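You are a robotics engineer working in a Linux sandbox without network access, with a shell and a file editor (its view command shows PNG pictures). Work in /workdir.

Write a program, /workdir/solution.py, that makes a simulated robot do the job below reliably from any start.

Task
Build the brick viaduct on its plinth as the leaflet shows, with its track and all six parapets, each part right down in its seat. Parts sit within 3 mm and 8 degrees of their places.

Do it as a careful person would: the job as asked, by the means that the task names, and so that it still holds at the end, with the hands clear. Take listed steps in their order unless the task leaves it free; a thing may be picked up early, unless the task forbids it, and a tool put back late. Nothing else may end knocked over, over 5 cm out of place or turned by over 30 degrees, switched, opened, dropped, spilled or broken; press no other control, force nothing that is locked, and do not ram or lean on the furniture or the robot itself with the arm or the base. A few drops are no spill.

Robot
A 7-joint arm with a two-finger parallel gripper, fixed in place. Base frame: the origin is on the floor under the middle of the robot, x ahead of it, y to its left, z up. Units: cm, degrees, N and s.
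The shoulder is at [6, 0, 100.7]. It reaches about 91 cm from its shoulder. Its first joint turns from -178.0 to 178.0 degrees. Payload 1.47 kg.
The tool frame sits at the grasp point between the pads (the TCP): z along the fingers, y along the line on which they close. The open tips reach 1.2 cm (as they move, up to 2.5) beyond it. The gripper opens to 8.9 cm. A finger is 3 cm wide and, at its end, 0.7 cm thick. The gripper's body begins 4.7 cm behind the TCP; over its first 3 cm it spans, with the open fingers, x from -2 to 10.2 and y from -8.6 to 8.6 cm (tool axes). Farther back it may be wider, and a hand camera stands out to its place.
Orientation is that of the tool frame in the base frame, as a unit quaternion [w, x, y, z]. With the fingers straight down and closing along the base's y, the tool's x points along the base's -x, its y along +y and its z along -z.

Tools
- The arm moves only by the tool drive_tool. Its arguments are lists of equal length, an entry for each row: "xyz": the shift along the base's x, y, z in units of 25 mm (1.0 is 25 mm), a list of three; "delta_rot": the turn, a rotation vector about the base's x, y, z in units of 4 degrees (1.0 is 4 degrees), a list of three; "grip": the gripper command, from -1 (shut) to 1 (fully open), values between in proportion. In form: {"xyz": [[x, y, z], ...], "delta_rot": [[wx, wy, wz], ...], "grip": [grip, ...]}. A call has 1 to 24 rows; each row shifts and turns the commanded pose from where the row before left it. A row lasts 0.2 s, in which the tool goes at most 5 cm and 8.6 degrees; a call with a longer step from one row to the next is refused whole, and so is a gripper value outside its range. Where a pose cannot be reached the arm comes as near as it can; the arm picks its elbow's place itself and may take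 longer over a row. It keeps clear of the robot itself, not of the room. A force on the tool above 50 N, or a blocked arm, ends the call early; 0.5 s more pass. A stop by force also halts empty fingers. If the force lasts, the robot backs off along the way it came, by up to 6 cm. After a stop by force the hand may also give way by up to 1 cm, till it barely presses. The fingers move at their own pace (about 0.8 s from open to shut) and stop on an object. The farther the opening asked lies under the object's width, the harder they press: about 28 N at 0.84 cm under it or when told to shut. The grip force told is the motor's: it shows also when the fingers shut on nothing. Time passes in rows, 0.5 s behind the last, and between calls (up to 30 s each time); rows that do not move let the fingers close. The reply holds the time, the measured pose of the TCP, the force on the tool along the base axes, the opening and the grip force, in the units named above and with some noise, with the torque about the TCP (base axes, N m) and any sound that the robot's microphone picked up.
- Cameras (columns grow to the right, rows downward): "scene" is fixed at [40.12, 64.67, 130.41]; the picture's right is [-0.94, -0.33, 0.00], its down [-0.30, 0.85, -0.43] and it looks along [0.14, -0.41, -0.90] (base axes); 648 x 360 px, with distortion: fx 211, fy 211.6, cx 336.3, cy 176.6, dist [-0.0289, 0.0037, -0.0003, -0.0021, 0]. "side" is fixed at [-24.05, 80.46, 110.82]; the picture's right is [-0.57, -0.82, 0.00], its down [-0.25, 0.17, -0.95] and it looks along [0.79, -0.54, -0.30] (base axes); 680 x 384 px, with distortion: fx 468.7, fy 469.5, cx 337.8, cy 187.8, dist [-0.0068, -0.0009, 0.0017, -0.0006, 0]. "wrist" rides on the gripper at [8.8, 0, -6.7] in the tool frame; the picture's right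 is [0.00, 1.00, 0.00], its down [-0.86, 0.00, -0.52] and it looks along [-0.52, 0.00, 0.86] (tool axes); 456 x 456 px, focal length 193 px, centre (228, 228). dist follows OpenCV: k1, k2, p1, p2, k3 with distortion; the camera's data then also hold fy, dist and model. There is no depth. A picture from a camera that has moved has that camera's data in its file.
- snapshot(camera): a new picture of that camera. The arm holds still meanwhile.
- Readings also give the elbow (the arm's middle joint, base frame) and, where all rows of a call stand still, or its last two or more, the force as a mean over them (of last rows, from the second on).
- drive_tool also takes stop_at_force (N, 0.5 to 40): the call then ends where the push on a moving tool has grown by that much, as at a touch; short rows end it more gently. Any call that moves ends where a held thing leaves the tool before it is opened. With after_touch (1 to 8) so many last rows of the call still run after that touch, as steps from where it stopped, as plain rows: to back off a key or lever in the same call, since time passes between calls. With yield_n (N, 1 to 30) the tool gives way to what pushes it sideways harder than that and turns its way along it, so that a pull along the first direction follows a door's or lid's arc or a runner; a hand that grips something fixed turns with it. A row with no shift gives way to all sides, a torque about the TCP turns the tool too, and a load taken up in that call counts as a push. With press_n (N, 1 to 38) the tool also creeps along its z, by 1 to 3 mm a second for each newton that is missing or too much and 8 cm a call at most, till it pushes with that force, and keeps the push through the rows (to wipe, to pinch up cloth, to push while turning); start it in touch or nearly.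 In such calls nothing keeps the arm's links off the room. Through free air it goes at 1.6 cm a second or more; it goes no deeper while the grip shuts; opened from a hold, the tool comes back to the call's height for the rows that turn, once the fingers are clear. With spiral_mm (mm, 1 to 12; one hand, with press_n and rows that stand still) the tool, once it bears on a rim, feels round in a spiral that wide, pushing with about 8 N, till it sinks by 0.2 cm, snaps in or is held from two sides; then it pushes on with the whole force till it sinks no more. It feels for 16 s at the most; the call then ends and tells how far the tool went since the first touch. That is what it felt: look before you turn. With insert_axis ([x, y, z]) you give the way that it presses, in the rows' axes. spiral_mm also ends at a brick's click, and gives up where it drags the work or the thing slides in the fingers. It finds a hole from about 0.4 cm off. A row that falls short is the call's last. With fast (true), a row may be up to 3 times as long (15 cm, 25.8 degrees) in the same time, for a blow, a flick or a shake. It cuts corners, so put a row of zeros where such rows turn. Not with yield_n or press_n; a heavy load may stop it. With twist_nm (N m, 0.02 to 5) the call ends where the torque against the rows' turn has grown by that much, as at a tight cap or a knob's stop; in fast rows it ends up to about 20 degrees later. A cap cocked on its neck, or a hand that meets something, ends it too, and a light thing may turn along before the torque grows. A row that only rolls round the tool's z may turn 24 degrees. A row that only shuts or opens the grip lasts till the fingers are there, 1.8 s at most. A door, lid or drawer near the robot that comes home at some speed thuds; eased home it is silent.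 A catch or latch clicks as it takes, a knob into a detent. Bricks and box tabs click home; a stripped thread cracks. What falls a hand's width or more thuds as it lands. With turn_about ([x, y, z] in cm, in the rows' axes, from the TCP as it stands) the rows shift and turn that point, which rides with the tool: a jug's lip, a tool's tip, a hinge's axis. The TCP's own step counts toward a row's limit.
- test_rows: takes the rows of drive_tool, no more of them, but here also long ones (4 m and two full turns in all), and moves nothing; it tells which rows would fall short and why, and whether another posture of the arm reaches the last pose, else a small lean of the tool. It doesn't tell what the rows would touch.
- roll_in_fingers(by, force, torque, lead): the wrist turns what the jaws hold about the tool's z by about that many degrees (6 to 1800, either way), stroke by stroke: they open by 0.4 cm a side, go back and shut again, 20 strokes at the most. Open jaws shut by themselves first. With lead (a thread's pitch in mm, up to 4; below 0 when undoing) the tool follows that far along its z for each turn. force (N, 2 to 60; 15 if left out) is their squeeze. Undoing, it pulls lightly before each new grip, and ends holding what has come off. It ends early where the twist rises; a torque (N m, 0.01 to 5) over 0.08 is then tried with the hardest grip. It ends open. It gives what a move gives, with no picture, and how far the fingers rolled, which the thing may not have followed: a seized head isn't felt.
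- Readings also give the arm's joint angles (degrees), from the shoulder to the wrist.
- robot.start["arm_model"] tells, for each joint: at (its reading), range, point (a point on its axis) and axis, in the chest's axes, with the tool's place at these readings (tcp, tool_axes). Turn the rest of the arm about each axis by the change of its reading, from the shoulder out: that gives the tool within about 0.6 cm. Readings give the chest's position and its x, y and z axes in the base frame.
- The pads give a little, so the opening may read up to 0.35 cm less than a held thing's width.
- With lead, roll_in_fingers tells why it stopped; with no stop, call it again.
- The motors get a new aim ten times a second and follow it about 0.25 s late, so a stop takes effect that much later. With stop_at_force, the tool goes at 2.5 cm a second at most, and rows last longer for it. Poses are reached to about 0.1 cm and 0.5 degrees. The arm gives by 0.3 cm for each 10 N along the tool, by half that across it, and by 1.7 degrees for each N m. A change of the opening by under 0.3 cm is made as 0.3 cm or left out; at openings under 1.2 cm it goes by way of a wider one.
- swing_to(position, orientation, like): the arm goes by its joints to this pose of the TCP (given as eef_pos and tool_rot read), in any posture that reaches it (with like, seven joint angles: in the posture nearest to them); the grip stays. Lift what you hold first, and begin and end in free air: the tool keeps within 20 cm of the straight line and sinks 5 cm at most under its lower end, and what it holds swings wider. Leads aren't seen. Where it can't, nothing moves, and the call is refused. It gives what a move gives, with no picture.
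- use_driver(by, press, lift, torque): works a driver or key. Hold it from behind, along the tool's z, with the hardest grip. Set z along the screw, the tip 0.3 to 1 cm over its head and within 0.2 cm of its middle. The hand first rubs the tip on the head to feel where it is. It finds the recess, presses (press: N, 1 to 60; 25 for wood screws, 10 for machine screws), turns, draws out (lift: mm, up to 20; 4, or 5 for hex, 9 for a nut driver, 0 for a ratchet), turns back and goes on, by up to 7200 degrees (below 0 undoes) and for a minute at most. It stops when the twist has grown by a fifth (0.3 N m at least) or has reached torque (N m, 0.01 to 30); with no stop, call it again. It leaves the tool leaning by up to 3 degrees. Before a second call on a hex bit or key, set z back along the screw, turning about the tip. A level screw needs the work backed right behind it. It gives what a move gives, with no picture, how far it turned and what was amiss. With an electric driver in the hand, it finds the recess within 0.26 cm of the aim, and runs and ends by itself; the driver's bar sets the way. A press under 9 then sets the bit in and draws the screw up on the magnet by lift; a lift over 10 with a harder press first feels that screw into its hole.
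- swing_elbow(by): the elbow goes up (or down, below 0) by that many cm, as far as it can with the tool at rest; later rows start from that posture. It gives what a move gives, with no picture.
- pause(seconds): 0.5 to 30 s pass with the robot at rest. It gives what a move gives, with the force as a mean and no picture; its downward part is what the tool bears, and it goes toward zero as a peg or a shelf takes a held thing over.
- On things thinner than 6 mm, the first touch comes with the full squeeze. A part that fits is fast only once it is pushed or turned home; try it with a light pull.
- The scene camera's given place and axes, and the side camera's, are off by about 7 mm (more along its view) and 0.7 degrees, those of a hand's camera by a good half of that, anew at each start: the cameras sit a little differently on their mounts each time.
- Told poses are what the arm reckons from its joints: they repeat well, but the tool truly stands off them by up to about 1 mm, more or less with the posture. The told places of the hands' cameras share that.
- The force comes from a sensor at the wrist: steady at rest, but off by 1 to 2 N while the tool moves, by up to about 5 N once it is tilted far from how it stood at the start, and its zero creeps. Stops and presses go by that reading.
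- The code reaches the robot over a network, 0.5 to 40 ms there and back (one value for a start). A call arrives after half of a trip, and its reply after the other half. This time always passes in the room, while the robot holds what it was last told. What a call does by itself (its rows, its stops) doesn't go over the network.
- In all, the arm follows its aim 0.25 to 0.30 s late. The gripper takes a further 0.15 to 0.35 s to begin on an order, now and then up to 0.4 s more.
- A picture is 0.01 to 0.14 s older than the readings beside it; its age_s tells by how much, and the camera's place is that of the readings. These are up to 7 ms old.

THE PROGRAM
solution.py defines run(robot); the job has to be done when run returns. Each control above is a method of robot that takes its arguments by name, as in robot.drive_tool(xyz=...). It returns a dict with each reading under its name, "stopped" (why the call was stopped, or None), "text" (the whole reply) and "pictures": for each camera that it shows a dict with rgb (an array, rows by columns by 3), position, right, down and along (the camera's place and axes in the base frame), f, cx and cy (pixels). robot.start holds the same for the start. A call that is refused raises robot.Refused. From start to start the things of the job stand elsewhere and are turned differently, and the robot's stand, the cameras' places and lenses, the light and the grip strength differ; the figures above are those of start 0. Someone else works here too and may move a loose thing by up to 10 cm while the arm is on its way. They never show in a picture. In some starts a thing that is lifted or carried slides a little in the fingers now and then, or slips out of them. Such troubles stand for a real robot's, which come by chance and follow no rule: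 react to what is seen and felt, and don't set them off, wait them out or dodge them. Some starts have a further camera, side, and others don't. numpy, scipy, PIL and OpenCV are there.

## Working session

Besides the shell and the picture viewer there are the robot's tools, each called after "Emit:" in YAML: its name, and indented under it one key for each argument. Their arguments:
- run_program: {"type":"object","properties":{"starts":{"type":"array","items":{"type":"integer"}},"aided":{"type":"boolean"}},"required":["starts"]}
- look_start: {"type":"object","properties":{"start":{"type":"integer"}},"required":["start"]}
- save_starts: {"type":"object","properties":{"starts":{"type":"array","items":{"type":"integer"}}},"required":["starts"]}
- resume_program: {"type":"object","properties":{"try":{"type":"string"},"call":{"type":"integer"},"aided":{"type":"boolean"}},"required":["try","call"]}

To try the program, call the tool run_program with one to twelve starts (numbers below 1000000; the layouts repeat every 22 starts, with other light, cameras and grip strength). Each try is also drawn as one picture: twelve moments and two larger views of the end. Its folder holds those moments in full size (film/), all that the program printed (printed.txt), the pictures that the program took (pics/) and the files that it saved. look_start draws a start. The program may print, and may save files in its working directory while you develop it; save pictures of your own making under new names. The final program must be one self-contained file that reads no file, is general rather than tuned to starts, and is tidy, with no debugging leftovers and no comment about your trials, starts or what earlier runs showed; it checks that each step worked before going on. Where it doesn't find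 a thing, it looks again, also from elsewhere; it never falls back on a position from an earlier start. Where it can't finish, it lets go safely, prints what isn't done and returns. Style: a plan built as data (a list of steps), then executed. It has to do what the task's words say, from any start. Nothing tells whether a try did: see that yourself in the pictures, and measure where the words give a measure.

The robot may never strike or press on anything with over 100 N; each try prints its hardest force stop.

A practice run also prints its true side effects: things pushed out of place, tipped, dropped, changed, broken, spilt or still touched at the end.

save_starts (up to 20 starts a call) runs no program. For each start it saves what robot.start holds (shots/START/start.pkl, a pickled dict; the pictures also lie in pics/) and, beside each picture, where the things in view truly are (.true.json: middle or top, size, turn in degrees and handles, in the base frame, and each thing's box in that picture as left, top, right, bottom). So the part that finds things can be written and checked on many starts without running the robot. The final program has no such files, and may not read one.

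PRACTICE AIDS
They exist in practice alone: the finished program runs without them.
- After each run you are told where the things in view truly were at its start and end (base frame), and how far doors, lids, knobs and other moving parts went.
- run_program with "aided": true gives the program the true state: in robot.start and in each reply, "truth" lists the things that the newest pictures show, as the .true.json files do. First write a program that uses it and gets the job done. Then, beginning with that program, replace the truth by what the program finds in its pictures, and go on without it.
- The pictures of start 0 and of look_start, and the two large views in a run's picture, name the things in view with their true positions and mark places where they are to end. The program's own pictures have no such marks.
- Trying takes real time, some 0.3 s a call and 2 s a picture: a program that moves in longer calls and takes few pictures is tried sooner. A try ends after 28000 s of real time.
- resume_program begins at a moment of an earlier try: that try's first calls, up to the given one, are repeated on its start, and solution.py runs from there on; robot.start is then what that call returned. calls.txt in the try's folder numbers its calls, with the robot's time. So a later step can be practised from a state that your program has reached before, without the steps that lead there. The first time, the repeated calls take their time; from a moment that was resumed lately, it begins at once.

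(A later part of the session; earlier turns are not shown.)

```bash
cd /workdir; cat src/g_world.py src/h_plan.py
```

```text
# ---------------------------------------------------------------------------- what stands where

SURROUNDINGS = np.array([box for box, _ in block(BOARD_X, BOARD_Y, (-5, 0)) + block(90, (TABLE_FRONT, 70), (-9, -BOARD_THICKNESS))])
UNSEEN = np.array([box for box, _ in block((-62, -17), (-24, 18), (0, 13)) + block((17, 62), (-24, 18), (0, 9))
                   + block(18, 5.2, (0, 2.2)) + block(18, (-18, -13), (0, 1.5))])
VIADUCT_ROOM = np.array([box for box, _ in block(20, 7, (3, 40))])


class World:
    """The site, the loose parts and the seated ones, as the hand camera has seen them."""

    def __init__(self, hand, plan):
        self.hand, self.plan = hand, plan
        self.site, self.mount, self.palette, self.leaflet = None, CAMERA_MOUNT, None, None
        self.loose, self.fresh, self.seated, self.doubted = [], [], {}, set()

    def fixed(self):
        return fixtures(self.site) + list(self.seated.values())

    def missing(self):
        kinds = [step.kind for step in self.plan]
        for body in self.loose + list(self.seated.values()) + [self.hand.held] * (self.hand.held is not None):
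            kinds.remove(body.kind)
        return kinds

    def open_steps(self):
        """The steps that are not done and have all that they rest on."""
        return [step for step in self.plan
                if step.name not in self.seated and all(name in self.seated for name in step.rests_on)]

    def top_steps(self):
        """The steps that are done and that nothing rests on."""
        bearing = [name for step in self.plan if step.name in self.seated for name in step.rests_on]
        return [step for step in self.plan if step.name in self.seated and step.name not in bearing]

    def is_at_viaduct(self, body):
        return clearance(body.hull(), solids(VIADUCT_ROOM, self.site)) < 0

    def obstacles(self, without=()):
        if self.leaflet is None:
            return np.concatenate([solids(SURROUNDINGS, self.site), solids(UNSEEN, self.site),
                                   solids(LEAFLET.boxes, leaflet_at(self.site, 0, 14, 0))])
        return np.concatenate([solids(SURROUNDINGS, self.site), self.leaflet.solids()]
                              + [body.solids() for body in self.fixed()]
                              + [body.hull() for body in self.loose if body not in without])

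    def views_of(self, target, distance, bearings, slant=27):
        """Pictures of a place from these bearings in the site, each that many degrees from overhead."""
        views, obstacles = [], self.obstacles()
        for bearing in bearings:
            direction = self.site[:3, :3] @ apply(spin(Z, bearing) @ spin(Y, slant), Z)
            pose = self.hand.viewpoint(target, target + distance * direction, obstacles)
            if pose is not None:
                self.hand.travel(pose, obstacles)
                views.append(self.hand.look(self.mount))
        return views

    def views_at(self, x, y, distance, bearings):
        return self.views_of(apply(self.site, np.array([x, y, 1.0])), distance, bearings)

    def locate(self, turn):
        """Finds the plinth: roughly from the room's cameras, then from the hand, all round if need be."""
        pictures = self.hand.robot.start["pictures"]
        guesses = [spot_plinth([fixed_view(pictures[name])], (40, 0), 75, range(65, 92, 3), 1.25)[0]
                   for name in ("scene", "side") if name in pictures]
        guesses += [spin(Z, bearing) @ shift(58, 0, guesses[0][2, 3]) @ spin(Z, -90) for bearing in (0, 45, -45)]
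        for self.site in guesses:
            views = self.views_at(0, 0, 34, np.add((-90, 180, 0), turn))
            if len(views) < 2:
                continue
            site, match = spot_plinth(views, self.site[:2, 3], 32, self.site[2, 3] + np.arange(-8, 6, 1.0), 0.6)
            if match > 0.5:
                self.site, self.mount, support = calibrate(site, views)
                if support > 0.4:
                    return views
        raise Setback("the plinth is not to be seen")

    def feel_board(self):
        """Touches the board with the shut fingers, which tells its height better than pictures do."""
        self.hand.grip(0)
        above = self.site @ shift(3, -9.5, 2.5 + tip_reach(0)) @ spin(Z, -90) @ spin(X, 180)
        self.hand.travel(above if self.hand.arm.solve(above) is not None else above @ spin(Z, 90), self.obstacles())
        rise = self.hand.feel(solids(SURROUNDINGS, self.site), beyond=0.8)
        self.hand.nudge(0, 0, 3)
        self.hand.grip(OPEN)
        return self.site[2, 3] + (rise if abs(rise) < 0.6 else 0)

    def tour(self, turn):
        """Pictures of all the ground on and round the board."""
        all_round = (-90, -20, 50, 130, 200)
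        stops = [((36, -5), all_round), ((0, -8), (-90, 90)), ((0, 12), (0, 180)), ((-36, -5), all_round)]
        return [view for (x, y), bearings in stops for view in self.views_at(x, y, 29, np.add(bearings, turn))]

    def explore(self, turn):
        """Finds the board, sets the hand camera by it and finds the parts."""
        views = self.locate(turn)
        height = self.feel_board()
        views += self.tour(turn)
        self.site, self.mount, _ = calibrate(self.site, views, height)
        self.palette = palette_of(self.site, views)
        self.leaflet = Body(LEAFLET, spot_leaflet(self.site, views, self.palette))
        self.review(views, AREA)

    def survey(self, turn):
        """Looks over the whole table anew."""
        self.hand.grip(OPEN)
        self.review(self.tour(turn), AREA)

    def look_over(self, turn):
        """Looks at the viaduct from all sides."""
        self.hand.grip(OPEN)
        views = []
        for x, bearings in ((-9, (-100, 180, 100)), (0, (90, -90)), (9, (-80, 0, 80))):
            views += self.views_of(apply(self.site, np.array([x, 0, 12.0])), 19, np.add(bearings, turn), slant=35)
        self.review(views, AREA)

    def doubt_seated(self, views):
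        """Notes the seated parts that the pictures plainly do not bear out."""
        tops = {step.name: self.seated[step.name] for step in self.top_steps()}
        evidence = Evidence(self, views, [body for body in self.fixed() if body not in tops.values()])
        evidence.known += tops.values()
        self.doubted |= {name for name, body in tops.items() if evidence.belies(body)}

    def review(self, views, area, suspect=None):
        """Checks the parts against the pictures and looks in the area for those that are gone."""
        self.doubt_seated(views)
        evidence = Evidence(self, views, self.fixed())
        before, self.loose = sorted(self.loose, key=lambda body: -body.shape.size.prod()), []
        for body in before:
            if body is not suspect and not evidence.belies(body):
                evidence.explain(body)
                self.loose.append(body)
        self.loose += filter(None, [evidence.confirm(body) for body in before if body not in self.loose])
        seats = [part(step.kind, self.site @ step.place) for step in self.open_steps()]
        self.loose += evidence.find(self.missing(), area, seats)

    def inspect(self, body, turn=0):
        """Looks closely where a part should be; returns it as now seen, or None if it is not there."""
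        self.hand.grip(OPEN)
        x, y, _ = apply(invert(self.site), body.middle)
        fall = body.bottom - self.site[2, 3] - Ground(self.site, self.fixed()).height_at(x, y)
        target = body.middle - Z * fall * (body not in self.loose)
        views = self.views_of(target, 18 + body.shape.size.max() / 3, np.add((-170, -80, 10, 100), turn), slant=32)
        if views:
            self.review(views, np.clip([(x - 16, y - 16), (x + 16, y + 16)], *AREA), body)
        self.fresh = [other for other in self.loose if other.kind == body.kind and np.linalg.norm(other.middle - target) < 3]
        return min(self.fresh, key=lambda other: np.linalg.norm(other.middle - target), default=None)


# ------------------------------------------------------------------------------ choosing a grasp

Grasp = namedtuple("Grasp", "pose width square cost")
Transfer = namedtuple("Transfer", "body grasp opening goal seats cost")
Drag = namedtuple("Drag", "body tool move")
STAND_OFF = 4.0
WIDEST = 7.5


def quarter_turns(kind, up):
    """The axes of a part that can come to point up instead of this one, by a quarter turn in the fingers."""
    return [sign * np.cross(axis, up) for axis in np.eye(3)[SHAPES[kind].size < WIDEST] if axis @ up == 0
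            for sign in (1, -1)]


@functools.cache
def turns_to_upright(kind, *up):
    reached, turns = [np.array(up)], 0
    while not any(direction[2] == 1 for direction in reached):
        reached, turns = [after for before in reached for after in quarter_turns(kind, before)], turns + 1
    return turns


def up_axis(body, leave_out=None):
    """The part's own axis, with its sign, that points up the most."""
    up = body.pose[2, :3] * (np.arange(3) != leave_out)
    return np.sign(up) * (np.arange(3) == np.abs(up).argmax())


def length_of(body):
    """The part's longest side as it lies, as a vector."""
    axis = (body.shape.size * (1 - body.pose[2, :3] ** 2)).argmax()
    return body.pose[:3, axis] * body.shape.size[axis]


def pad_contact(shape, tool):
    """Where the pads of a tool at this pose in the part's frame meet it: ends along y, area and middle."""
    points, _, _, area = shape.fine_skin
    x, y, z = apply(invert(tool), points).T
    under = (np.abs(x) < 1.3) & (z < 0) & (z > -2.8)
    if under.sum() < 10:
        return 0.0, 0.0, 0.0, shape.middle
    low, high = y[under].min(), y[under].max()
    sides = under & (y < low + 0.06), under & (y > high - 0.06)
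    return low, high, area * min(side.sum() for side in sides), sum(points[side].mean(0) for side in sides) / 2


def grasps_along(shape, axis, up, approach, closing, offsets):
    """Grasps across one axis, over the face that looks along up, at several places and depths."""
    across = np.eye(3)[axis]
    along, sideways = np.cross(across, up), np.cross(closing, approach)
    height, length = shape.size @ np.abs(up), shape.size @ np.abs(along)
    skew = np.degrees(np.arccos(min(abs(closing @ across), 1)))
    deepest = height - min(0.2, 0.25 * height)
    depths = {min(depth, deepest) for depth in ((0.65, 0.85, 1.1, 1.5) if height < 3 else (1.4, 2.2, 3.2, 4.2))}
    for offset, depth in itertools.product(offsets, sorted(depths)):
        tip = shape.middle + up * (height / 2 - depth + 1.5 * abs(sideways @ up))
        tip += along * (offset * length + (approach @ along) * min(1.2, depth / 2))
        tool = frame(np.column_stack([sideways, closing, approach]), tip)
        low, high, area, middle = pad_contact(shape, tool)
        if area > 0.08 if skew < 1 else np.ptp(pad_contact(shape, tool @ shift(0, 0, -0.15))[:2]) > 0.95 * shape.size[axis]:
            tool = tool @ shift(0, (low + high) / 2, -tip_reach(min(high - low, OPEN)))
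            cost = 0.35 * abs((middle - shape.middle) @ along) + 0.7 * (axis != 1)
            cost += 0.8 / depth + (0.7 / np.sqrt(area) if skew < 1 else 1 + (skew / 18) ** 2 + 5 * (height < 1))
            yield from (Grasp(tool @ spin(Z, side), high - low, skew < 1, cost) for side in (0, 180))


def skew_turns(across, outward):
    """Tool orientations that lean away from the robot: straight outward, or about a level closing line near across."""
    for tilt, roll in itertools.product((0, 7, 15, 25, 35, 45), range(0, 180, 12)):
        yield spin(np.cross(outward, Z), tilt) @ spin(Z, roll) @ spin(X, 180)
    for yaw, tilt in itertools.product((-26, -14, 14, 26), (-32, -20, 20, 32)):
        turn = spin(Z, np.degrees(np.arctan2(across[1], across[0])) + 90 + yaw) @ spin(X, 180) @ spin(Y, tilt)
        if turn[:3, 2] @ outward > 0.1:
            yield turn


def grasps_of(body, outward=None):
    """Ways to hold a part, as tool poses in its frame.

    Square grasps lie flat on two faces. Given the way out from the robot, skew ones are added,
    which keep the tool upright or lean it outward whichever way the part lies.
    """
    grasps = []
    for axis in np.flatnonzero(body.shape.size < WIDEST):
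        across = np.eye(3)[axis]
        for quarter, tilt in itertools.product(range(0, 360, 90), (0, 10, -10, 20, -20, 32, -32, 44, -44)):
            up = apply(spin(across, quarter), np.roll(across, 1)).round()
            approach = apply(spin(across, tilt), -up)
            if abs(body.pose[2, axis]) < 0.72 and body.pose[2, :3] @ approach < -0.3:
                grasps += grasps_along(body.shape, axis, up, approach, across, (0, 0.18, -0.18, 0.33, -0.33))
        for turn in skew_turns(body.pose[:3, axis], outward) if outward is not None else ():
            _, closing, approach = (invert(body.pose) @ turn)[:3, :3].T
            if 0.66 < abs(closing[axis]) < 0.995:
                grasps += grasps_along(body.shape, axis, up_axis(body, axis), approach, closing, (0, 0.25, -0.25))
    return grasps


def slant_cost(tool):
    return (tilt_of(-tool[:3, 2]) / 35) ** 2


def way_in(tool):
    """Poses that the hand passes on its way to a grasp and away from it."""
    way = [tool @ shift(0, 0, -back) for back in (0, STAND_OFF / 2, STAND_OFF)]
    return np.array(way + [shift(0, 0, rise) @ pose for pose in (way[0], way[-1]) for rise in (3, 7)])


def rights(transfer):
    """Whether a transfer brings its part nearer to upright."""
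    before, after = (up_axis(transfer.body.at(pose)) for pose in (transfer.body.pose, transfer.goal))
    return turns_to_upright(transfer.body.kind, *after) < turns_to_upright(transfer.body.kind, *before)


class Planner:
    """Chooses how to take a part and where to put it: in its seat if it can, else nearer to that."""

    def __init__(self, world, heeds_loose=True):
        self.world, self.arm, self.heeds_loose = world, world.hand.arm, heeds_loose
        self.failed = []

    def obstacles(self, body):
        return self.world.obstacles(without=[body] if self.heeds_loose else self.world.loose)

    def bearing(self, pose):
        return unit((pose[:3, 3] - self.arm.points[0]) * (1, 1, 0))

    def reach(self, point):
        return np.linalg.norm((point - self.arm.points[0])[:2])

    def failures_at(self, body):
        return [pose for pose in self.failed if np.linalg.norm(pose[:3, 3] - body.middle) < body.shape.size.max() / 2 + 2]

    def forget(self, body):
        here = self.failures_at(body)
        self.failed = [pose for pose in self.failed if not any(pose is other for other in here)]

    def reach_cost(self, tool, obstacles, lift):
        """The cost of a pose and of the ways to it and from it, or None."""
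        angles = self.arm.solve(tool)
        if angles is None or any(self.arm.solve(pose, angles) is None
                                 for pose in (tool @ shift(0, 0, -STAND_OFF), shift(0, 0, lift) @ tool)):
            return None
        return self.arm.strain(angles) if clearance(self.arm.forearm(angles), obstacles) > 1 else None
< truncated lines 294-329 >
...be let go that much proud."""
        obstacles, best = self.obstacles(body), None
        goals = [way.pose for way in body.at(seat).ways_round()]

        def at_seat(grasp):
            tool = seat @ grasp.pose
            return slant_cost(tool) if grasp.square and tilt_of(-tool[:3, 2]) < 40 else np.inf

        for grasp, opening, base, extra in self.picks(body, grasps_of(body), obstacles, at_seat):
            if best and base > best.cost:
                break
            for goal in goals:
                tool = shift(0, 0, proud) @ goal @ grasp.pose
                release, tightness = self.room(tool, grasp.width, obstacles, (0.4,))
                if release and (strain := self.reach_cost(tool, obstacles, 7)) is not None:
                    roll = np.linalg.norm(turn_between(body.pose, goal)) / 400
                    if not best or base + extra + tightness + strain + roll < best.cost:
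                        best = Transfer(body, grasp, opening, goal, True, base + extra + tightness + strain + roll)
        return best

    def free_spots(self, body, avoid=()):
        """Roomy places on the board at a handy reach, clear of the points to avoid."""
        obstacles, spots = self.obstacles(body)[len(SURROUNDINGS):], []
        for x, y in itertools.product(range(-39, 40, 3), np.arange(-17, 9, 2.5)):
            place = self.world.site @ shift(x, y, 0)
            gaps = [clearance(solids(np.array([[(-0.1, -0.1, low), (0.1, 0.1, 15)]]), place), obstacles, enough)
                    for low, enough in ((0.1, 8), (3, 14))]
            if gaps[0] > 3 and all(np.linalg.norm((place[:3, 3] - point)[:2]) > 15 for point in avoid):
                rim = max(6 - min(BOARD_X[1] - abs(x), y - BOARD_Y[0], BOARD_Y[1] - y), 0)
                way = np.linalg.norm(place[:3, 3] - body.middle)
                spots.append((abs(self.reach(place[:3, 3]) - 52) / 4 - sum(gaps) + way / 40 + 2 * rim, place))
        chosen = []
        for _, place in sorted(spots, key=lambda spot: spot[0]):
            if len(chosen) < 12 and all(np.linalg.norm((place - other)[:3, 3]) > 5.5 for other in chosen):
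                chosen.append(place)
        return chosen

    def rests(self, body, grasp):
        """The ways to stand a part held so, cheapest first; one that is not nearer to upright is dear."""
        now = turns_to_upright(body.kind, *up_axis(body))
        hand = apply(grasp.pose, box_corners(hand_boxes(grasp.width + 1.2, grasp.width))) - body.shape.middle
        ways = [(9 * (now > 0) + 1.5, frame(body.pose[:3, :3]))]
        for up in np.vstack([np.eye(3), -np.eye(3)]):
            if (turns_to_upright(body.kind, *up) < max(now, 1) and up @ grasp.pose[:3, 2] < -0.25
                    and (hand @ up).min() > 0.1 - body.shape.size @ np.abs(up) / 2):
                ways.append((0, aligning(up, Z)))
        return sorted(((cost + 0.6 * slant_cost(turn @ grasp.pose), turn) for cost, turn in ways), key=lambda way: way[0])

    def can_go_on(self, body, obstacles):
        """Whether a part that is stood so is upright, or can be taken for its next quarter turn."""
        up = up_axis(body)
        now = turns_to_upright(body.kind, *up)
        for after in quarter_turns(body.kind, up):
            across = np.cross(up, after)
            if turns_to_upright(body.kind, *after) < now:
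                tip = body.shape.middle + (up + after) * (body.shape.size / 2 - 0.3)
                tool = body.pose @ frame(np.column_stack([unit(up - after), across, -unit(up + after)]), tip)
                width = body.shape.size @ np.abs(across)
                for pose in (tool @ spin(Z, side) @ shift(0, 0, -tip_reach(width)) for side in (0, 180)):
                    if self.room(pose, width, obstacles, (0.6,))[0] and self.reach_cost(pose, obstacles, 5) is not None:
                        return True
        return now == 0

    def overhang(self, body):
        """How far a thin part that stands on its end would reach past the board's long edges if it fell over."""
        thin, height = body.shape.size.argmin(), body.shape.size @ np.abs(up_axis(body))
        if height < 10 * body.shape.size[thin]:
            return 0
        ends = apply(invert(self.world.site), body.middle + np.outer((-1, 1), 1.3 * height * body.pose[:3, thin]))
        return max(BOARD_Y[0] - ends[:, 1].min(), ends[:, 1].max() - BOARD_Y[1], 0)

    def place_for(self, body, grasp, spots, limit=np.inf):
        """The cost and the pose of the best place on the board for a part held so, or None."""
        obstacles, best = self.obstacles(body), None
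        for (base, turn), (rank, spot), yaw in itertools.product(
                self.rests(body, grasp), enumerate(spots), range(0, 360, 30)):
            if base + 0.2 * rank > limit - 0.3:
                continue
            stood = body.at(spot @ spin(Z, yaw) @ turn @ shift(-body.shape.middle))
            stood = stood.at(shift(0, 0, spot[2, 3] - stood.bottom) @ stood.pose)
            if self.elbow_room(stood, obstacles) < 1.5:
                continue
            tool = stood.pose @ grasp.pose
            release, tightness = self.room(tool, grasp.width, obstacles, (0.6,))
            if release and (strain := self.reach_cost(tool, obstacles, 4)) is not None:
                cost = base + 0.2 * rank + tightness + strain + 0.5 * abs(self.bearing(tool) @ tool[:3, 1])
                cost += self.overhang(stood)
                if cost < limit:
                    cost += 4 * (not self.can_go_on(stood, obstacles)) + 0.3 * RANDOM.random()
                if cost < limit:
                    limit, best = cost, (cost, stood.pose)
        return best

    def to_board(self, body, avoid=()):
        """The best transfer to a free place on the board."""
        spots, best, tried = self.free_spots(body, avoid), None, Counter()
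        for grasp, opening, base, extra in self.picks(body, grasps_of(body, self.bearing(body.pose)), self.obstacles(body),
                                                      lambda grasp: self.rests(body, grasp)[0][0]):
            if (best and base > best.cost - 0.5) or tried.total() > 30:
                break
            if tried[turn := tuple(grasp.pose[:3, :3].round(1).ravel())] < 2:
                tried[turn] += 1
                taking = base + extra - self.rests(body, grasp)[0][0]
                if place := self.place_for(body, grasp, spots, best.cost - taking if best else np.inf):
                    best = Transfer(body, grasp, opening, place[1], False, taking + place[0])
        return best

    def laid_flat(self, body):
        """The part set flat on the board or on the table, or None if it would lie across an edge."""
        x, y, _ = apply(invert(self.world.site) @ body.pose, box_corners(body.shape.hull)).T
        on_board = (np.abs(x) < BOARD_X[1]) & (y > BOARD_Y[0]) & (y < BOARD_Y[1])
        if on_board.any() != on_board.all() or y.min() < TABLE_FRONT + 0.8 or np.abs(x).max() > 54:
            return None
        return levelled(body, self.world.site[2, 3] - BOARD_THICKNESS * (not on_board.all()))

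    def elbow_room(self, body, obstacles):
        """How much free ground a part would have round it if it lay flat where it is, up to 4 cm."""
        if (flat := self.laid_flat(body)) is None:
            return -np.inf
        on_board = flat.bottom > self.world.site[2, 3] - 0.1
        return clearance(flat.hull(), np.delete(obstacles, [0, 1] if on_board else [1], 0), 4) - 3 * (not on_board)

    def pushers(self, point, length):
        """Poses of the shut hand with its lowest spot at the point, square to a length; upright ones first."""
        tips = box_corners(finger_boxes(0)[:2]).reshape(-1, 3)
        heading = np.degrees(np.arctan2(length[1], length[0]))
        leans = [np.eye(4)] + [spin(apply(spin(Z, heading + way), X), tilt)
                               for tilt in (12, 24, 38) for way in range(0, 360, 90)]
        for lean, roll in itertools.product(leans, (0, 180, 90, 270)):
            turn = lean @ spin(Z, heading + roll) @ spin(X, 180)
            points = apply(turn, tips)
            yield shift(point - points[points[:, 2] < points[:, 2].min() + 0.2].mean(0)) @ turn

    def can_push(self, obstacles, *poses):
        return (clearance(solids(hand_boxes(0), poses), obstacles, 0.1) > 0.05
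                and self.reach_cost(poses[-1], obstacles, 4) is not None)

    def can_drag(self, obstacles, tool, move):
        return (self.can_push(obstacles, shift(0, 0, 8) @ tool, shift(0, 0, 3) @ tool, tool)
                and self.can_push(obstacles, *between(tool, shift(move) @ tool, 2.0)))

    def slides(self, body, obstacles):
        """The straight moves that are open to a part and better its place, the best first."""
        def free(move):
            return clearance(body.at(shift(move + 0.2 * Z) @ body.pose).hull(), obstacles, 0.0)

        def cost(move):
            moved = body.at(shift(move) @ body.pose)
            room = self.elbow_room(moved, obstacles) + clearance(moved.hull(), self.world.leaflet.solids(), 4)
            return 0.3 * max(self.reach(moved.middle) - 64, 0) - room

        options, jammed, now = [], free(0 * Z) - 0.05, cost(0 * Z)
        for heading in range(0, 360, 15):
            direction = apply(spin(Z, heading), self.world.site[:3, 0])
            for move in itertools.takewhile(lambda move: free(move) > jammed, np.outer(np.arange(1.5, 38, 1.5), direction)):
                if cost(move) < now - 0.3:
                    options.append((cost(move) + 0.06 * np.linalg.norm(move) + 0.3 * RANDOM.random(), move))
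        moves = []
        for _, move in sorted(options, key=lambda option: option[0]):
            if len(moves) < 16 and all(np.linalg.norm(move - other) > 2 for other in moves):
                moves.append(move)
        return moves

    def to_shove(self, body):
        """A push from behind the upper end of a part that leans lengthwise, to make it drop flat."""
        length = length_of(body)
        if abs(unit(length)[2]) < 0.07:
            return None
        length *= -np.sign(length[2])
        ahead, obstacles = unit(length * (1, 1, 0)), self.world.obstacles()
        corners = apply(body.pose, box_corners(body.shape.hull))
        end = corners[(corners - body.middle) @ length < 0]
        for back in (1.5, 2.3):
            for tool in self.pushers(np.r_[end[:, :2].mean(0), end[:, 2].min() + 0.35] - back * ahead, length):
                move = (back + 2) * ahead
                if (self.can_push(obstacles, shift(0, 0, 8) @ tool, shift(0, 0, 3) @ tool, tool)
                        and self.can_push(self.obstacles(body), *between(tool, shift(move) @ tool, 2.0))):
                    return Drag(body, tool, move)
        return None

    def to_slide_home(self, body, seat):
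        """A drag for a track that lies along the decks: it takes the end that is farther off to its place."""
        goal, obstacles = min(body.at(seat).ways_round(), key=body.distance), self.obstacles(body)
        spots = body.shape.hull[1] * Z + np.outer((-4.5, 4.5), X)
        ends, off = apply(body.pose, spots), apply(invert(goal.pose) @ body.pose, spots) - spots
        if body.kind != "track" or body.pose[2, 2] < 0.9 or (np.abs(off[:, 1:]) > (2.3, 1.5)).any():
            return None
        end = (np.linalg.norm(off[:, :2], axis=1) - 0.01 * off[:, 0] * spots[:, 0]).argmax()
        move = -goal.pose[:3, :2] @ off[end, :2]
        return next((Drag(body, tool, move) for tool in self.pushers(ends[end], length_of(body))
                     if self.can_drag(obstacles, tool, move)), None)

    def to_drag(self, body):
        """A drag with the shut hand that takes a hemmed-in part to where it can be grasped, or nearer to that."""
        if shove := self.to_shove(body):
            return shove
        obstacles, length, fallback = self.obstacles(body), length_of(body), None
        top = body.middle + Z * (body.shape.size @ np.abs(up_axis(body))) / 2
        tools = [tool for offset in (0, 0.35, -0.35) for tool in self.pushers(top + offset * length, length)
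                 if self.can_push(obstacles, shift(0, 0, 8) @ tool, shift(0, 0, 3) @ tool, tool)]
        grasps = grasps_of(levelled(body, 0))
        for move in self.slides(body, obstacles) if tools else ():
            for tool in tools:
                if self.can_push(obstacles, *between(tool, shift(move) @ tool, 2.0)):
                    if any(self.picks(self.laid_flat(body.at(shift(move) @ body.pose)), grasps, obstacles)):
                        return Drag(body, tool, move)
                    fallback = fallback or Drag(body, tool, move)
                    break
        return fallback

    def aside(self, body, avoid):
        """A move that takes a part out of the way."""
        return self.to_board(body, avoid) or self.to_drag(body)

    def unblock(self, body, seat, proud, liftable):
        """A move for a loose neighbour that is in the way of the transfer that the part needs, or None."""
        alone = Planner(self.world, heeds_loose=False)
        wish = alone.to_seat(body, seat, proud) or alone.to_board(body)
        if wish is None or (liftable and not wish.seats and not rights(wish)):
            return None
        ways = [way_in(pose @ wish.grasp.pose) for pose in [body.pose] * (not (liftable and wish.seats)) + [wish.goal] * wish.seats]
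        swept = solids(hand_boxes(wish.opening, wish.grasp.width), np.concatenate(ways))
        for other in sorted(self.world.loose, key=lambda other: clearance(swept, other.hull())):
            if other is not body and clearance(swept, other.hull()) < 0.2:
                if move := self.aside(other, [body.middle, seat[:3, 3]]):
                    return move
        return None

    def easiest(self, kind, seat, proud):
        """The loose part of that kind to take next."""
        def effort(body):
            direct = self.to_seat(body, seat, proud)
            return direct.cost if direct else 20 + self.reach(body.middle) + 30 * len(self.failures_at(body))
        return min((body for body in self.world.loose if body.kind == kind), key=effort)

    def choose(self, body, seat, proud):
        """Straight into the seat; else a stop on the board, a neighbour out of the way, or a drag."""
        failures = len(self.failures_at(body))
        drag = failures % 5 != 4 and self.to_slide_home(body, seat)
        if drag := drag or (failures % 4 == 3 and not self.world.is_at_viaduct(body) and self.to_drag(body)):
            self.failed.append(drag.tool)
            return drag
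        direct = self.to_seat(body, seat, proud)
        if direct and direct.cost < 6:
            return direct
        staged = self.to_board(body)
        if direct:
            return staged if staged and staged.cost + 4 < direct.cost else direct
        if staged and rights(staged):
            return staged
        return self.unblock(body, seat, proud, staged is not None) or staged or self.to_drag(body)
```

```bash
cd /workdir; cat src/i_build.py
```

```text
# ------------------------------------------------------------------------------------ the plan

Step = namedtuple("Step", "name kind place rests_on beside")
SPANS = {"left": -9.0, "middle": 0.0, "right": 9.0}
LEGS = ["left abutment", "left pier", "right pier", "right abutment"]

PLAN = [
    Step("left abutment", "abutment", shift(-14.5, 0, 1.4), [], []),
    Step("right abutment", "abutment", shift(14.5, 0, 1.4) @ spin(Z, 180), [], []),
    Step("left pier", "pier", shift(-4.5, 0, 1.4), [], []),
    Step("right pier", "pier", shift(4.5, 0, 1.4), [], []),
    *(Step(f"{span} arch", "arch", shift(x, 0, 7.55), LEGS[i:i + 2], []) for i, (span, x) in enumerate(SPANS.items())),
    Step("middle deck", "deck", shift(0, 0, 11.95), ["middle arch"], []),
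    Step("left deck", "deck", shift(-9.04, 0, 11.95), ["left arch"], ["middle deck"]),
    Step("right deck", "deck", shift(9.04, 0, 11.95), ["right arch"], ["middle deck"]),
    Step("left track", "track", shift(-6.8, 0, 12.9), ["left deck", "middle deck"], []),
    Step("right track", "track", shift(6.8, 0, 12.9), ["right deck", "middle deck"], ["left track"]),
    *(Step(f"{side} {span} parapet", "parapet", shift(x, y, 12.75), [f"{span} deck"], [])
      for side, y in (("far", 2.3), ("near", -2.3)) for span, x in SPANS.items()),
]
PLACES = {step.name: step.place for step in PLAN}

# Offsets to try, in turn, when a part lands on its seat's rim or on a neighbour's end. The second one is
# wide of the seat, and so tells how high the rim is for a part that may have slid in the fingers.
ALONG_FIRST = [(0, 0), (0, 0.4), (0, 0), (-0.15, 0), (0.15, 0), (0, 0.12), (0, -0.12),
               (-0.3, 0), (0.3, 0), (0, 0.24), (0, -0.24)]
ACROSS_FIRST = [(0, 0), (0, 0.3), (0, 0), (0, -0.12), (0, 0.12), (0.15, 0), (-0.15, 0), (0, -0.24), (0, 0.24)]
END_PROBES = np.array([(0, 0), (0, 0), (0.13, 0), (-0.13, 0), (0.26, 0), (-0.26, 0)])

# Per kind: the height over its seat from which it is lined up, how proud the fingers may have to let it go,
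# how high it stands on the seat's rim, the height above which it has landed on a neighbour's end instead,
# the rim probes, whether the seat is an open channel, and where along it the part is pressed home.
Fit = namedtuple("Fit", "hover proud rim end_stop probes channel presses")
FITS = {
    "abutment": Fit(1.8, 0, 0.7, np.inf, ALONG_FIRST, False, (-0.5,)),
    "pier": Fit(1.8, 0, 0.7, np.inf, ALONG_FIRST, False, (0,)),
    "arch": Fit(6.2, 0, 4.7, np.inf, ALONG_FIRST, False, (0,)),
    "deck": Fit(2.0, 0, 0.4, 0.7, ACROSS_FIRST, False, (0,)),
    "track": Fit(2.0, 0.25, 0.38, 0.47, ACROSS_FIRST, True, (-4.5, 4.5)),
    "parapet": Fit(2.4, 0, 0.38, 1.1, ACROSS_FIRST, False, (-2.6, 2.6)),
}
DOWN = 0.15
TRIES_PER_STEP = 20
ROUNDS = 3


# --------------------------------------------------------------------------------- doing the job

class Builder:
    def __init__(self, robot):
        self.hand = Hand(robot)
        self.world = World(self.hand, PLAN)
        self.planner = Planner(self.world)
        self.pressed_in_vain = set()

    def seat_of(self, step, view=None):
        """Where the step's part belongs, going by its neighbours, as seen in this view if one is given."""
        world, seats = self.world, []
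        guides = [(world.seated[name], PLACES[name]) for name in step.rests_on + step.beside if name in world.seated]
        for guide, place in guides or [(Body(PLINTH, world.site), np.eye(4))]:
            if view:
                others = [body for body in world.fixed() + [self.hand.load] if body.distance(guide) > 1e-6]
                guide = fit_edges(guide, [view], others, (0.1, 0.1, 0.005, 0.02, 0.02, 0.4), radii=(2.5, 2, 1.5))[0]
            seats += [pose @ invert(place) @ step.place for pose in (guide.pose, guide.pose @ spin(Z, 180))
                      if pose[:3, 0] @ (world.site @ place)[:3, 0] > 0]
        seat = world.site @ step.place
        move = np.mean([(other - seat)[:3, 3] for other in seats], 0) * (0.8, 0.8, 0)
        return shift(move) @ seat @ spin(Z, np.mean([turn_between(seat, other)[2] for other in seats]))

    def check_hold(self, view, skew=False):
        """Finds how the held part sits in the fingers: it may have slid down or swivelled between the pads."""
        hand, world = self.hand, self.world
        load, axes = hand.held.at(view.tool @ hand.held.pose), view.tool[:3, :3]
        known = world.fixed() + world.loose
        evidence = Evidence(world, [view], known, grounded=False)
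        pads, down = apply(view.tool, 2 * Z), axes[2, 1] * axes[:, 1] - Z
        poses = np.array([[shift(drop * down) @ about(pads, spin(axes[:, 1], swivel)) @ load.pose
                           for drop in np.arange(0, 2.5, 0.15)] for swivel in range(-12, 13, 3)])
        scores = evidence.score(load, poses.reshape(-1, 4, 4)).reshape(poses.shape[:2])
        starts = [(load, (0.12, 0.06, 0.05, 0.3, 0.5, 0.4), 0.1)]
        starts += [(load.at(poses[row, scores[row].argmax()]), (0.1, 0.06, 0.12, 0.3, 1.5, 0.4), -0.045 * abs(row - 4))
                   for row in {4, *np.argsort(-scores.max(1))[:3]}]
        starts += [(start, (0.5, 0.2, 0.5, 6, 8, 6), 0.07)
                   for start in ([load, evidence.search(load, reach=0.5, rounds=9)] if skew else [])]
        fits = []
        for start, slack, bonus in starts:
            seen, support = fit_edges(start, [view], known, slack, axes, (2.5, 2, 1.5, 1.5))
            fits.append((support + bonus + 0.3 * evidence.quality(seen)[0], support, seen))
        _, support, seen = max(fits, key=lambda fit: fit[0])
        if DEBUG: DEBUG('hold', hand.held, load.at(invert(view.tool) @ seen.pose), [round(f[0],2) for f in fits]+[support])
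        if support > 0.4:
            hand.held = seen.at(invert(view.tool) @ seen.pose)

    def sight(self, body):
        """A last look at a part from where the hand is about to go down on it."""
        view = self.hand.look(self.world.mount)
        others = self.world.fixed() + [other for other in self.world.loose if other is not body]
        seen, support = fit_edges(body, [view], others, (0.15, 0.15, 0.02, 0.3, 0.3, 1), radii=(3, 2, 1.5))
        if DEBUG: DEBUG('sight', body, seen, support)
        if support < 0.4 and len(view.edges_of(body, others)[0]) > 25:
            raise Setback(f"the {body.kind} is not where it was", body)
        return seen if support > 0.5 else body

    def take(self, transfer):
        hand, world, grasp = self.hand, self.world, transfer.grasp
        self.planner.failed.append(transfer.body.pose @ grasp.pose)
        hand.grip(transfer.opening)
        hand.travel(transfer.body.pose @ grasp.pose @ shift(0, 0, -STAND_OFF), world.obstacles())
        body = self.sight(transfer.body)
        tool = body.pose @ grasp.pose
        hand.centre_on(tool @ shift(0, 0, -STAND_OFF))
        end, thin = hand.aim @ shift(0, 0, STAND_OFF), body.middle[2] - body.bottom < 0.5
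        if hand.drive(shift(0, 0, 0.4 * thin) @ end, step=0.4, touch=5):
            if np.linalg.norm((hand.pose - tool)[:3, 3]) > 0.3:
                raise Setback(f"the fingers met something on the way to the {body.kind}", transfer.body)
            hand.drive(hand.aim @ shift(0, 0, -0.12))
        elif thin:
            body = self.gauge(body, end, world.obstacles(without=[transfer.body]))
        least = grasp.width if grasp.square else body.shape.size[np.abs(grasp.pose[:3, 1]).argmax()]
        hand.grip(least - 1.3)
        width = hand.reading["width"]
        if not max(least - 0.45, 0.25) < width < grasp.width + 0.3 or hand.reading["grip_force"] < 8:
            raise Setback(f"the fingers missed the {body.kind}", transfer.body)
        held = invert(hand.pose) @ body.pose
        if grasp.square or width < least + 0.03:
            closing = held[:3, np.abs(held[1, :3]).argmax()]
            held = about(apply(held, body.shape.middle), aligning(closing * np.sign(closing[1]), Y)) @ held
            held[1, 3] -= np.mean(pad_contact(body.shape, invert(held) @ shift(0, 0, tip_reach(width)))[:2])
        world.loose.remove(transfer.body)
        hand.held = body.at(held)
        if hand.nudge(0, 0, 1.5, step=0.4, touch=20):
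            world.loose.append(self.let_go(0.4))
            raise Setback(f"the {body.kind} does not come free", world.loose[-1])
        self.planner.forget(transfer.body)

    def gauge(self, body, tool, obstacles):
        """Brings the open fingers to a thin part at a height that is taken from the ground beside it."""
        hand, rise = self.hand, 0.0
        if clearance(hand.solids(shift(0, 0, -1.2) @ tool), obstacles) < 0:
            rise = hand.feel(obstacles)
            if DEBUG: DEBUG('gauge', round(rise, 2))
        rise = rise if abs(rise) < 0.4 else 0.0
        hand.drive(shift(0, 0, rise) @ tool, step=0.4)
        return body.at(shift(0, 0, rise) @ body.pose)

    def let_go(self, side, sweep=False):
        """Opens a little and draws back; returns the part where it was left.

        With sweep, the open fingers first push it to and fro, so that it drops off its seat's rim.
        """
        hand = self.hand
        body = hand.load
        hand.grip(max(hand.reading["width"] + 0.1 + 2 * side, 1.3))
        if sweep:
            low = shift(0, 0, -0.2) @ hand.aim
            hand.drive(*(low @ shift(0, y, 0) for y in (0, side + 0.22, -side - 0.2, side + 0.05, 0)), step=0.15)
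        hand.drive(hand.aim @ shift(0, 0, -STAND_OFF), step=1.0)
        return body

    def put_down_here(self):
        """Lowers the held part onto whatever is under it, and lets go."""
        self.hand.feel(self.world.obstacles(), beyond=3.0)
        self.world.loose.append(self.let_go(0.6))

    def stand(self, wish=None, skew=False):
        """Stands the held part on the board, at the wished place if it can, and looks how it has come to rest."""
        hand, world = self.hand, self.world
        hand.drive(*(pose for pose, _ in hand.arm.rise(hand.aim, hand.angles, hand.aim[2, 3] + 2)))
        self.check_hold(hand.look(world.mount), skew)
        grasp = Grasp(invert(hand.held.pose), hand.reading["width"], True, 0)
        spots = self.planner.free_spots(hand.load)
        if wish is not None:
            spots.insert(0, shift(*(wish.middle - world.site[:3, 3]) * (1, 1, 0)) @ world.site)
        place = self.planner.place_for(hand.load, grasp, spots)
        if place is None:
            self.put_down_here()
            raise Setback("there is no good place to put a part down", world.loose[-1])
        goal = place[1]
        hand.travel(shift(0, 0, 3) @ goal @ invert(hand.held.pose), world.obstacles())
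        self.check_hold(hand.look(world.mount))
        hand.drive(shift(0, 0, 2.5) @ goal @ invert(hand.held.pose), step=0.4, touch=3)
        rise = hand.feel(world.obstacles(), beyond=1.0)
        if DEBUG: DEBUG('stand', hand.load, round(rise, 2))
        body = self.let_go(0.6)
        world.loose.append(levelled(body, world.site[2, 3]))
        world.inspect(world.loose[-1])

    def insert(self, step, goal):
        """Lines the held part up over its seat and lowers it, feeling round if it lands on the rim."""
        hand, world, fit = self.hand, self.world, FITS[step.kind]
        flip = spin(Z, 180 * (goal[:3, 0] @ self.seat_of(step)[:3, 0] < 0))
        hand.travel(shift(0, 0, fit.hover) @ goal @ invert(hand.held.pose), world.obstacles())
        rims, on_end = [], 0
        while len(rims) < len(fit.probes) and on_end < len(END_PROBES):
            view = hand.look(world.mount)
            self.check_hold(view)
            seat = self.seat_of(step, view)
            tool = seat @ shift(*END_PROBES[on_end] + fit.probes[len(rims)], 0) @ flip @ invert(hand.held.pose)
            hover = shift(0, 0, fit.hover) @ tool
            if np.linalg.norm(turn_between(hand.aim, tool)) > 15 or clearance(hand.solids(hover), world.obstacles()) < -0.3:
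                break
            hand.centre_on(hover)
            gap = hand.sink_to(tool[2, 3])
            if DEBUG: DEBUG('insert', step, [on_end, len(rims)], gap, '', seat)
            sunk = gap < 0.6 * fit.rim or hand.pose[2, 3] < max(rims, default=-np.inf) - 0.75 * fit.rim
            if sunk or (fit.channel and gap < fit.end_stop):
                return self.let_go(0.4, sweep=not sunk)
            if gap > fit.end_stop:
                on_end += 1
            else:
                rims.append(hand.pose[2, 3])
            hand.nudge(0, 0, hover[2, 3] - hand.aim[2, 3], step=1.0)
        raise Setback(f"the {step.name} does not go into its seat", part(step.kind, goal))

    def touch_top(self, body, along, obstacles):
        """Presses on a part with the shut fingers, which stay there; tells how much higher it is than thought."""
        hand = self.hand
        top = apply(body.pose, body.shape.hull[1] * Z + along * X)
        lengthwise = body.pose[:3, 0] * (1, 1, 0) * np.sign(body.pose[:3, 0] @ hand.aim[:3, 0])
        above = shift(top + (1.3 + tip_reach(0)) * Z) @ frame(np.column_stack(
            [unit(lengthwise), np.cross(-Z, unit(lengthwise)), -Z]))
        if np.linalg.norm(turn_between(hand.aim, above)) < 45 and np.linalg.norm((above - hand.aim)[:3, 3]) < 10:
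            hand.drive(shift(0, 0, max(above[2, 3] - hand.aim[2, 3], 0)) @ hand.aim, above, step=2.0)
        else:
            hand.travel(above, obstacles)
        hand.grip(0)
        return hand.feel(obstacles)

    def press(self, body, along, obstacles):
        """Presses a part down and, if it stands a little proud, rubs it to and fro till it sinks in."""
        hand = self.hand
        rise = self.touch_top(body, along, obstacles)
        if DOWN < rise < 0.9:
            if DEBUG: DEBUG('rub', round(rise, 2))
            rubs = [(0, 0), (0, 0.3), (0, -0.3), (0, 0), (0.3, 0), (-0.3, 0), (0, 0)]
            hand.drive(*(hand.aim @ shift(*rub, 0.12) for rub in rubs), step=0.15)
            hand.nudge(0, 0, 0.6)
            rise = hand.feel(obstacles)
        return rise

    def press_home(self, step, body):
        """Presses on a part in its seat; tells how much higher it stands at each place that it is pressed on."""
        obstacles = np.concatenate([self.world.obstacles(), body.solids()])
        rises = [self.press(body, along, obstacles) for along in FITS[step.kind].presses]
        self.hand.nudge(0, 0, 3)
        if DEBUG: DEBUG('judge', step, body, 0, rises)
        return np.array(rises)

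    def verify(self, step, body):
        """Makes sure that a part is in its seat and right down; if not, it counts as loose."""
        world, rises = self.world, self.press_home(step, body)
        world.seated.pop(step.name, None)
        world.doubted.discard(step.name)
        astray = FITS[step.kind].channel and abs(apply(invert(world.site @ step.place), body.middle)[0]) > 0.2
        if astray or np.abs(rises).max() > DOWN:
            world.loose.append(body.at(shift(0, 0, max(rises.mean(), 0)) @ body.pose))
            self.pressed_in_vain.add(step.name)
            raise Setback(f"the {step.name} is not right in its seat", world.loose[-1])
        world.seated[step.name] = body

    def as_seated(self, step, body):
        """A part that has been let go in its seat, where the hand camera now shows it."""
        hand, world = self.hand, self.world
        body = levelled(body, (world.site @ step.place)[2, 3])
        return fit_edges(body, [hand.look(world.mount)], world.fixed(), (0.1, 0.1, 0.005, 0.02, 0.02, 0.5),
                         radii=(2.5, 2, 1.5))[0]

    def verify_doubted(self):
        """Presses once more what may have been hit or has not shown, once nothing can be lying on it."""
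        world = self.world
        if not world.missing() and not any(map(world.is_at_viaduct, world.loose)):
            for step in world.top_steps():
                if step.name in world.doubted:
                    self.verify(step, world.seated[step.name])

    def drag(self, body, tool, move):
        """Presses the shut fingers on a part and slides it along."""
        hand, world = self.hand, self.world
        hand.grip(0)
        hand.travel(shift(0, 0, 3) @ tool, world.obstacles())
        if np.isfinite(hand.feel(world.obstacles(), beyond=1.0)):
            hand.nudge(0, 0, -0.1)
            world.loose.remove(body)
            body = body.at(shift(hand.wipe(move, 4)) @ body.pose)
            world.loose.append(body)
        world.inspect(body)

    def carry_out(self, move, step):
        if isinstance(move, Drag):
            self.drag(*move)
            return
        self.take(move)
        if move.seats:
            self.verify(step, self.as_seated(step, self.insert(step, move.goal)))
        else:
            self.stand(move.body.at(move.goal), skew=not move.grasp.square)

    def advance(self, step, attempt):
        """Moves one part: into the step's seat, or else to where that is easier."""
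        world, planner, proud = self.world, self.planner, FITS[step.kind].proud
        seat = part(step.kind, self.seat_of(step))
        above = seat.at(shift(0, 0, 0.5) @ seat.pose).hull()
        in_the_way = [body for body in world.loose if clearance(body.solids(), above) < 0]
        if not in_the_way and step.kind in world.missing() and np.abs(self.press_home(step, seat)).max() < DOWN:
            world.seated[step.name] = seat
            return
        if not in_the_way and not any(body.kind == step.kind for body in world.loose):
            raise Setback(f"no {step.kind} is in sight")
        body = in_the_way[0] if in_the_way else planner.easiest(step.kind, seat.pose, proud)
        if (body.kind == step.kind and step.name not in self.pressed_in_vain and tilt_of(body.pose[:3, 2]) < 10
                and min(map(body.distance, seat.ways_round())) < 0.9):
            world.loose.remove(body)
            self.verify(step, self.as_seated(step, body))
            return
        self.pressed_in_vain.discard(step.name)
        if body.pose[2, 2] < 0.9999 and body not in world.fresh and not (body := world.inspect(body, 50 * attempt)):
            return
        move = planner.choose(body, seat.pose, proud) if body.kind == step.kind else planner.aside(body, [seat.middle])
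        if DEBUG: DEBUG('plan', step, body, move)
        if move is None:
            planner.failed.append(shift(body.middle))
            raise Setback(f"the {body.kind} can be neither grasped nor pushed", body)
        self.carry_out(move, step)

    def recover(self, setback, attempt):
        """Frees the hand, and looks for whatever has gone astray."""
        hand, world = self.hand, self.world
        if hand.held is not None:
            self.stand()
        else:
            hand.grip(max(hand.reading["width"] + 1.2 * (hand.reading["grip_force"] > 5), hand.order))
            with contextlib.suppress(Setback):
                hand.drive(hand.aim @ shift(0, 0, -STAND_OFF), step=1.0)
        if setback.body is not None:
            if world.is_at_viaduct(setback.body):
                world.doubted |= set(world.seated)
            world.inspect(setback.body, 50 * attempt)
        for look in (world.survey, world.look_over):
            if world.missing():
                look(turn=25 * attempt)

    def carefully(self, action, attempt):
        """Does an action, and clears up after it if it goes wrong; tells whether it went well."""
        try:
            action()
            return True
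        except Setback as first:
            setback = first
        for retry in range(3):
            print(setback)
            try:
                self.recover(setback, attempt + retry)
                break
            except Setback as further:
                setback = further
        if self.hand.held is not None:
            self.put_down_here()
        return False

    def check_over(self, attempt):
        """Looks the viaduct over, and presses what is then in doubt."""
        self.world.look_over(turn=30 * attempt)
        self.verify_doubted()

    def explore(self):
        """Finds the board and the parts, from other viewpoints if that goes wrong."""
        for attempt in range(ROUNDS - 1):
            try:
                return self.world.explore(turn=20 * attempt)
            except Setback as setback:
                print(setback)
                self.withdraw()
        return self.world.explore(turn=-20)

    def build(self):
        """Works through the plan, and again through whatever a check then finds amiss."""
        world, tries = self.world, Counter()
        self.explore()
        for attempt in range(ROUNDS):
            while step := next((step for step in world.open_steps() if tries[step.name] < TRIES_PER_STEP), None):
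                self.carefully(lambda: self.advance(step, tries[step.name]), tries[step.name])
                self.carefully(self.verify_doubted, tries[step.name])
                tries[step.name] += 1 if any(body.kind == step.kind for body in world.loose) else 5
            if self.carefully(lambda: self.check_over(attempt), attempt) and not world.open_steps():
                return
            tries = Counter({name: min(count, TRIES_PER_STEP - 4) for name, count in tries.items()})

    def withdraw(self):
        """Lets go of whatever is held, and lifts the open hand clear."""
        hand = self.hand
        if hand.held is not None:
            self.put_down_here()
        hand.drive(*(pose for pose, _ in hand.arm.rise(hand.aim, hand.angles, hand.robot.start["eef_pos"][2])))
        hand.grip(OPEN)


def run(robot):
    builder = Builder(robot)
    for action in (builder.build, builder.withdraw):
        try:
            action()
        except (Setback, robot.Refused) as trouble:
            print(f"given up: {trouble}")
    left = [step.name for step in PLAN if step.name not in builder.world.seated]
    print("not done: " + ", ".join(left) if left else "the viaduct is built")
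```

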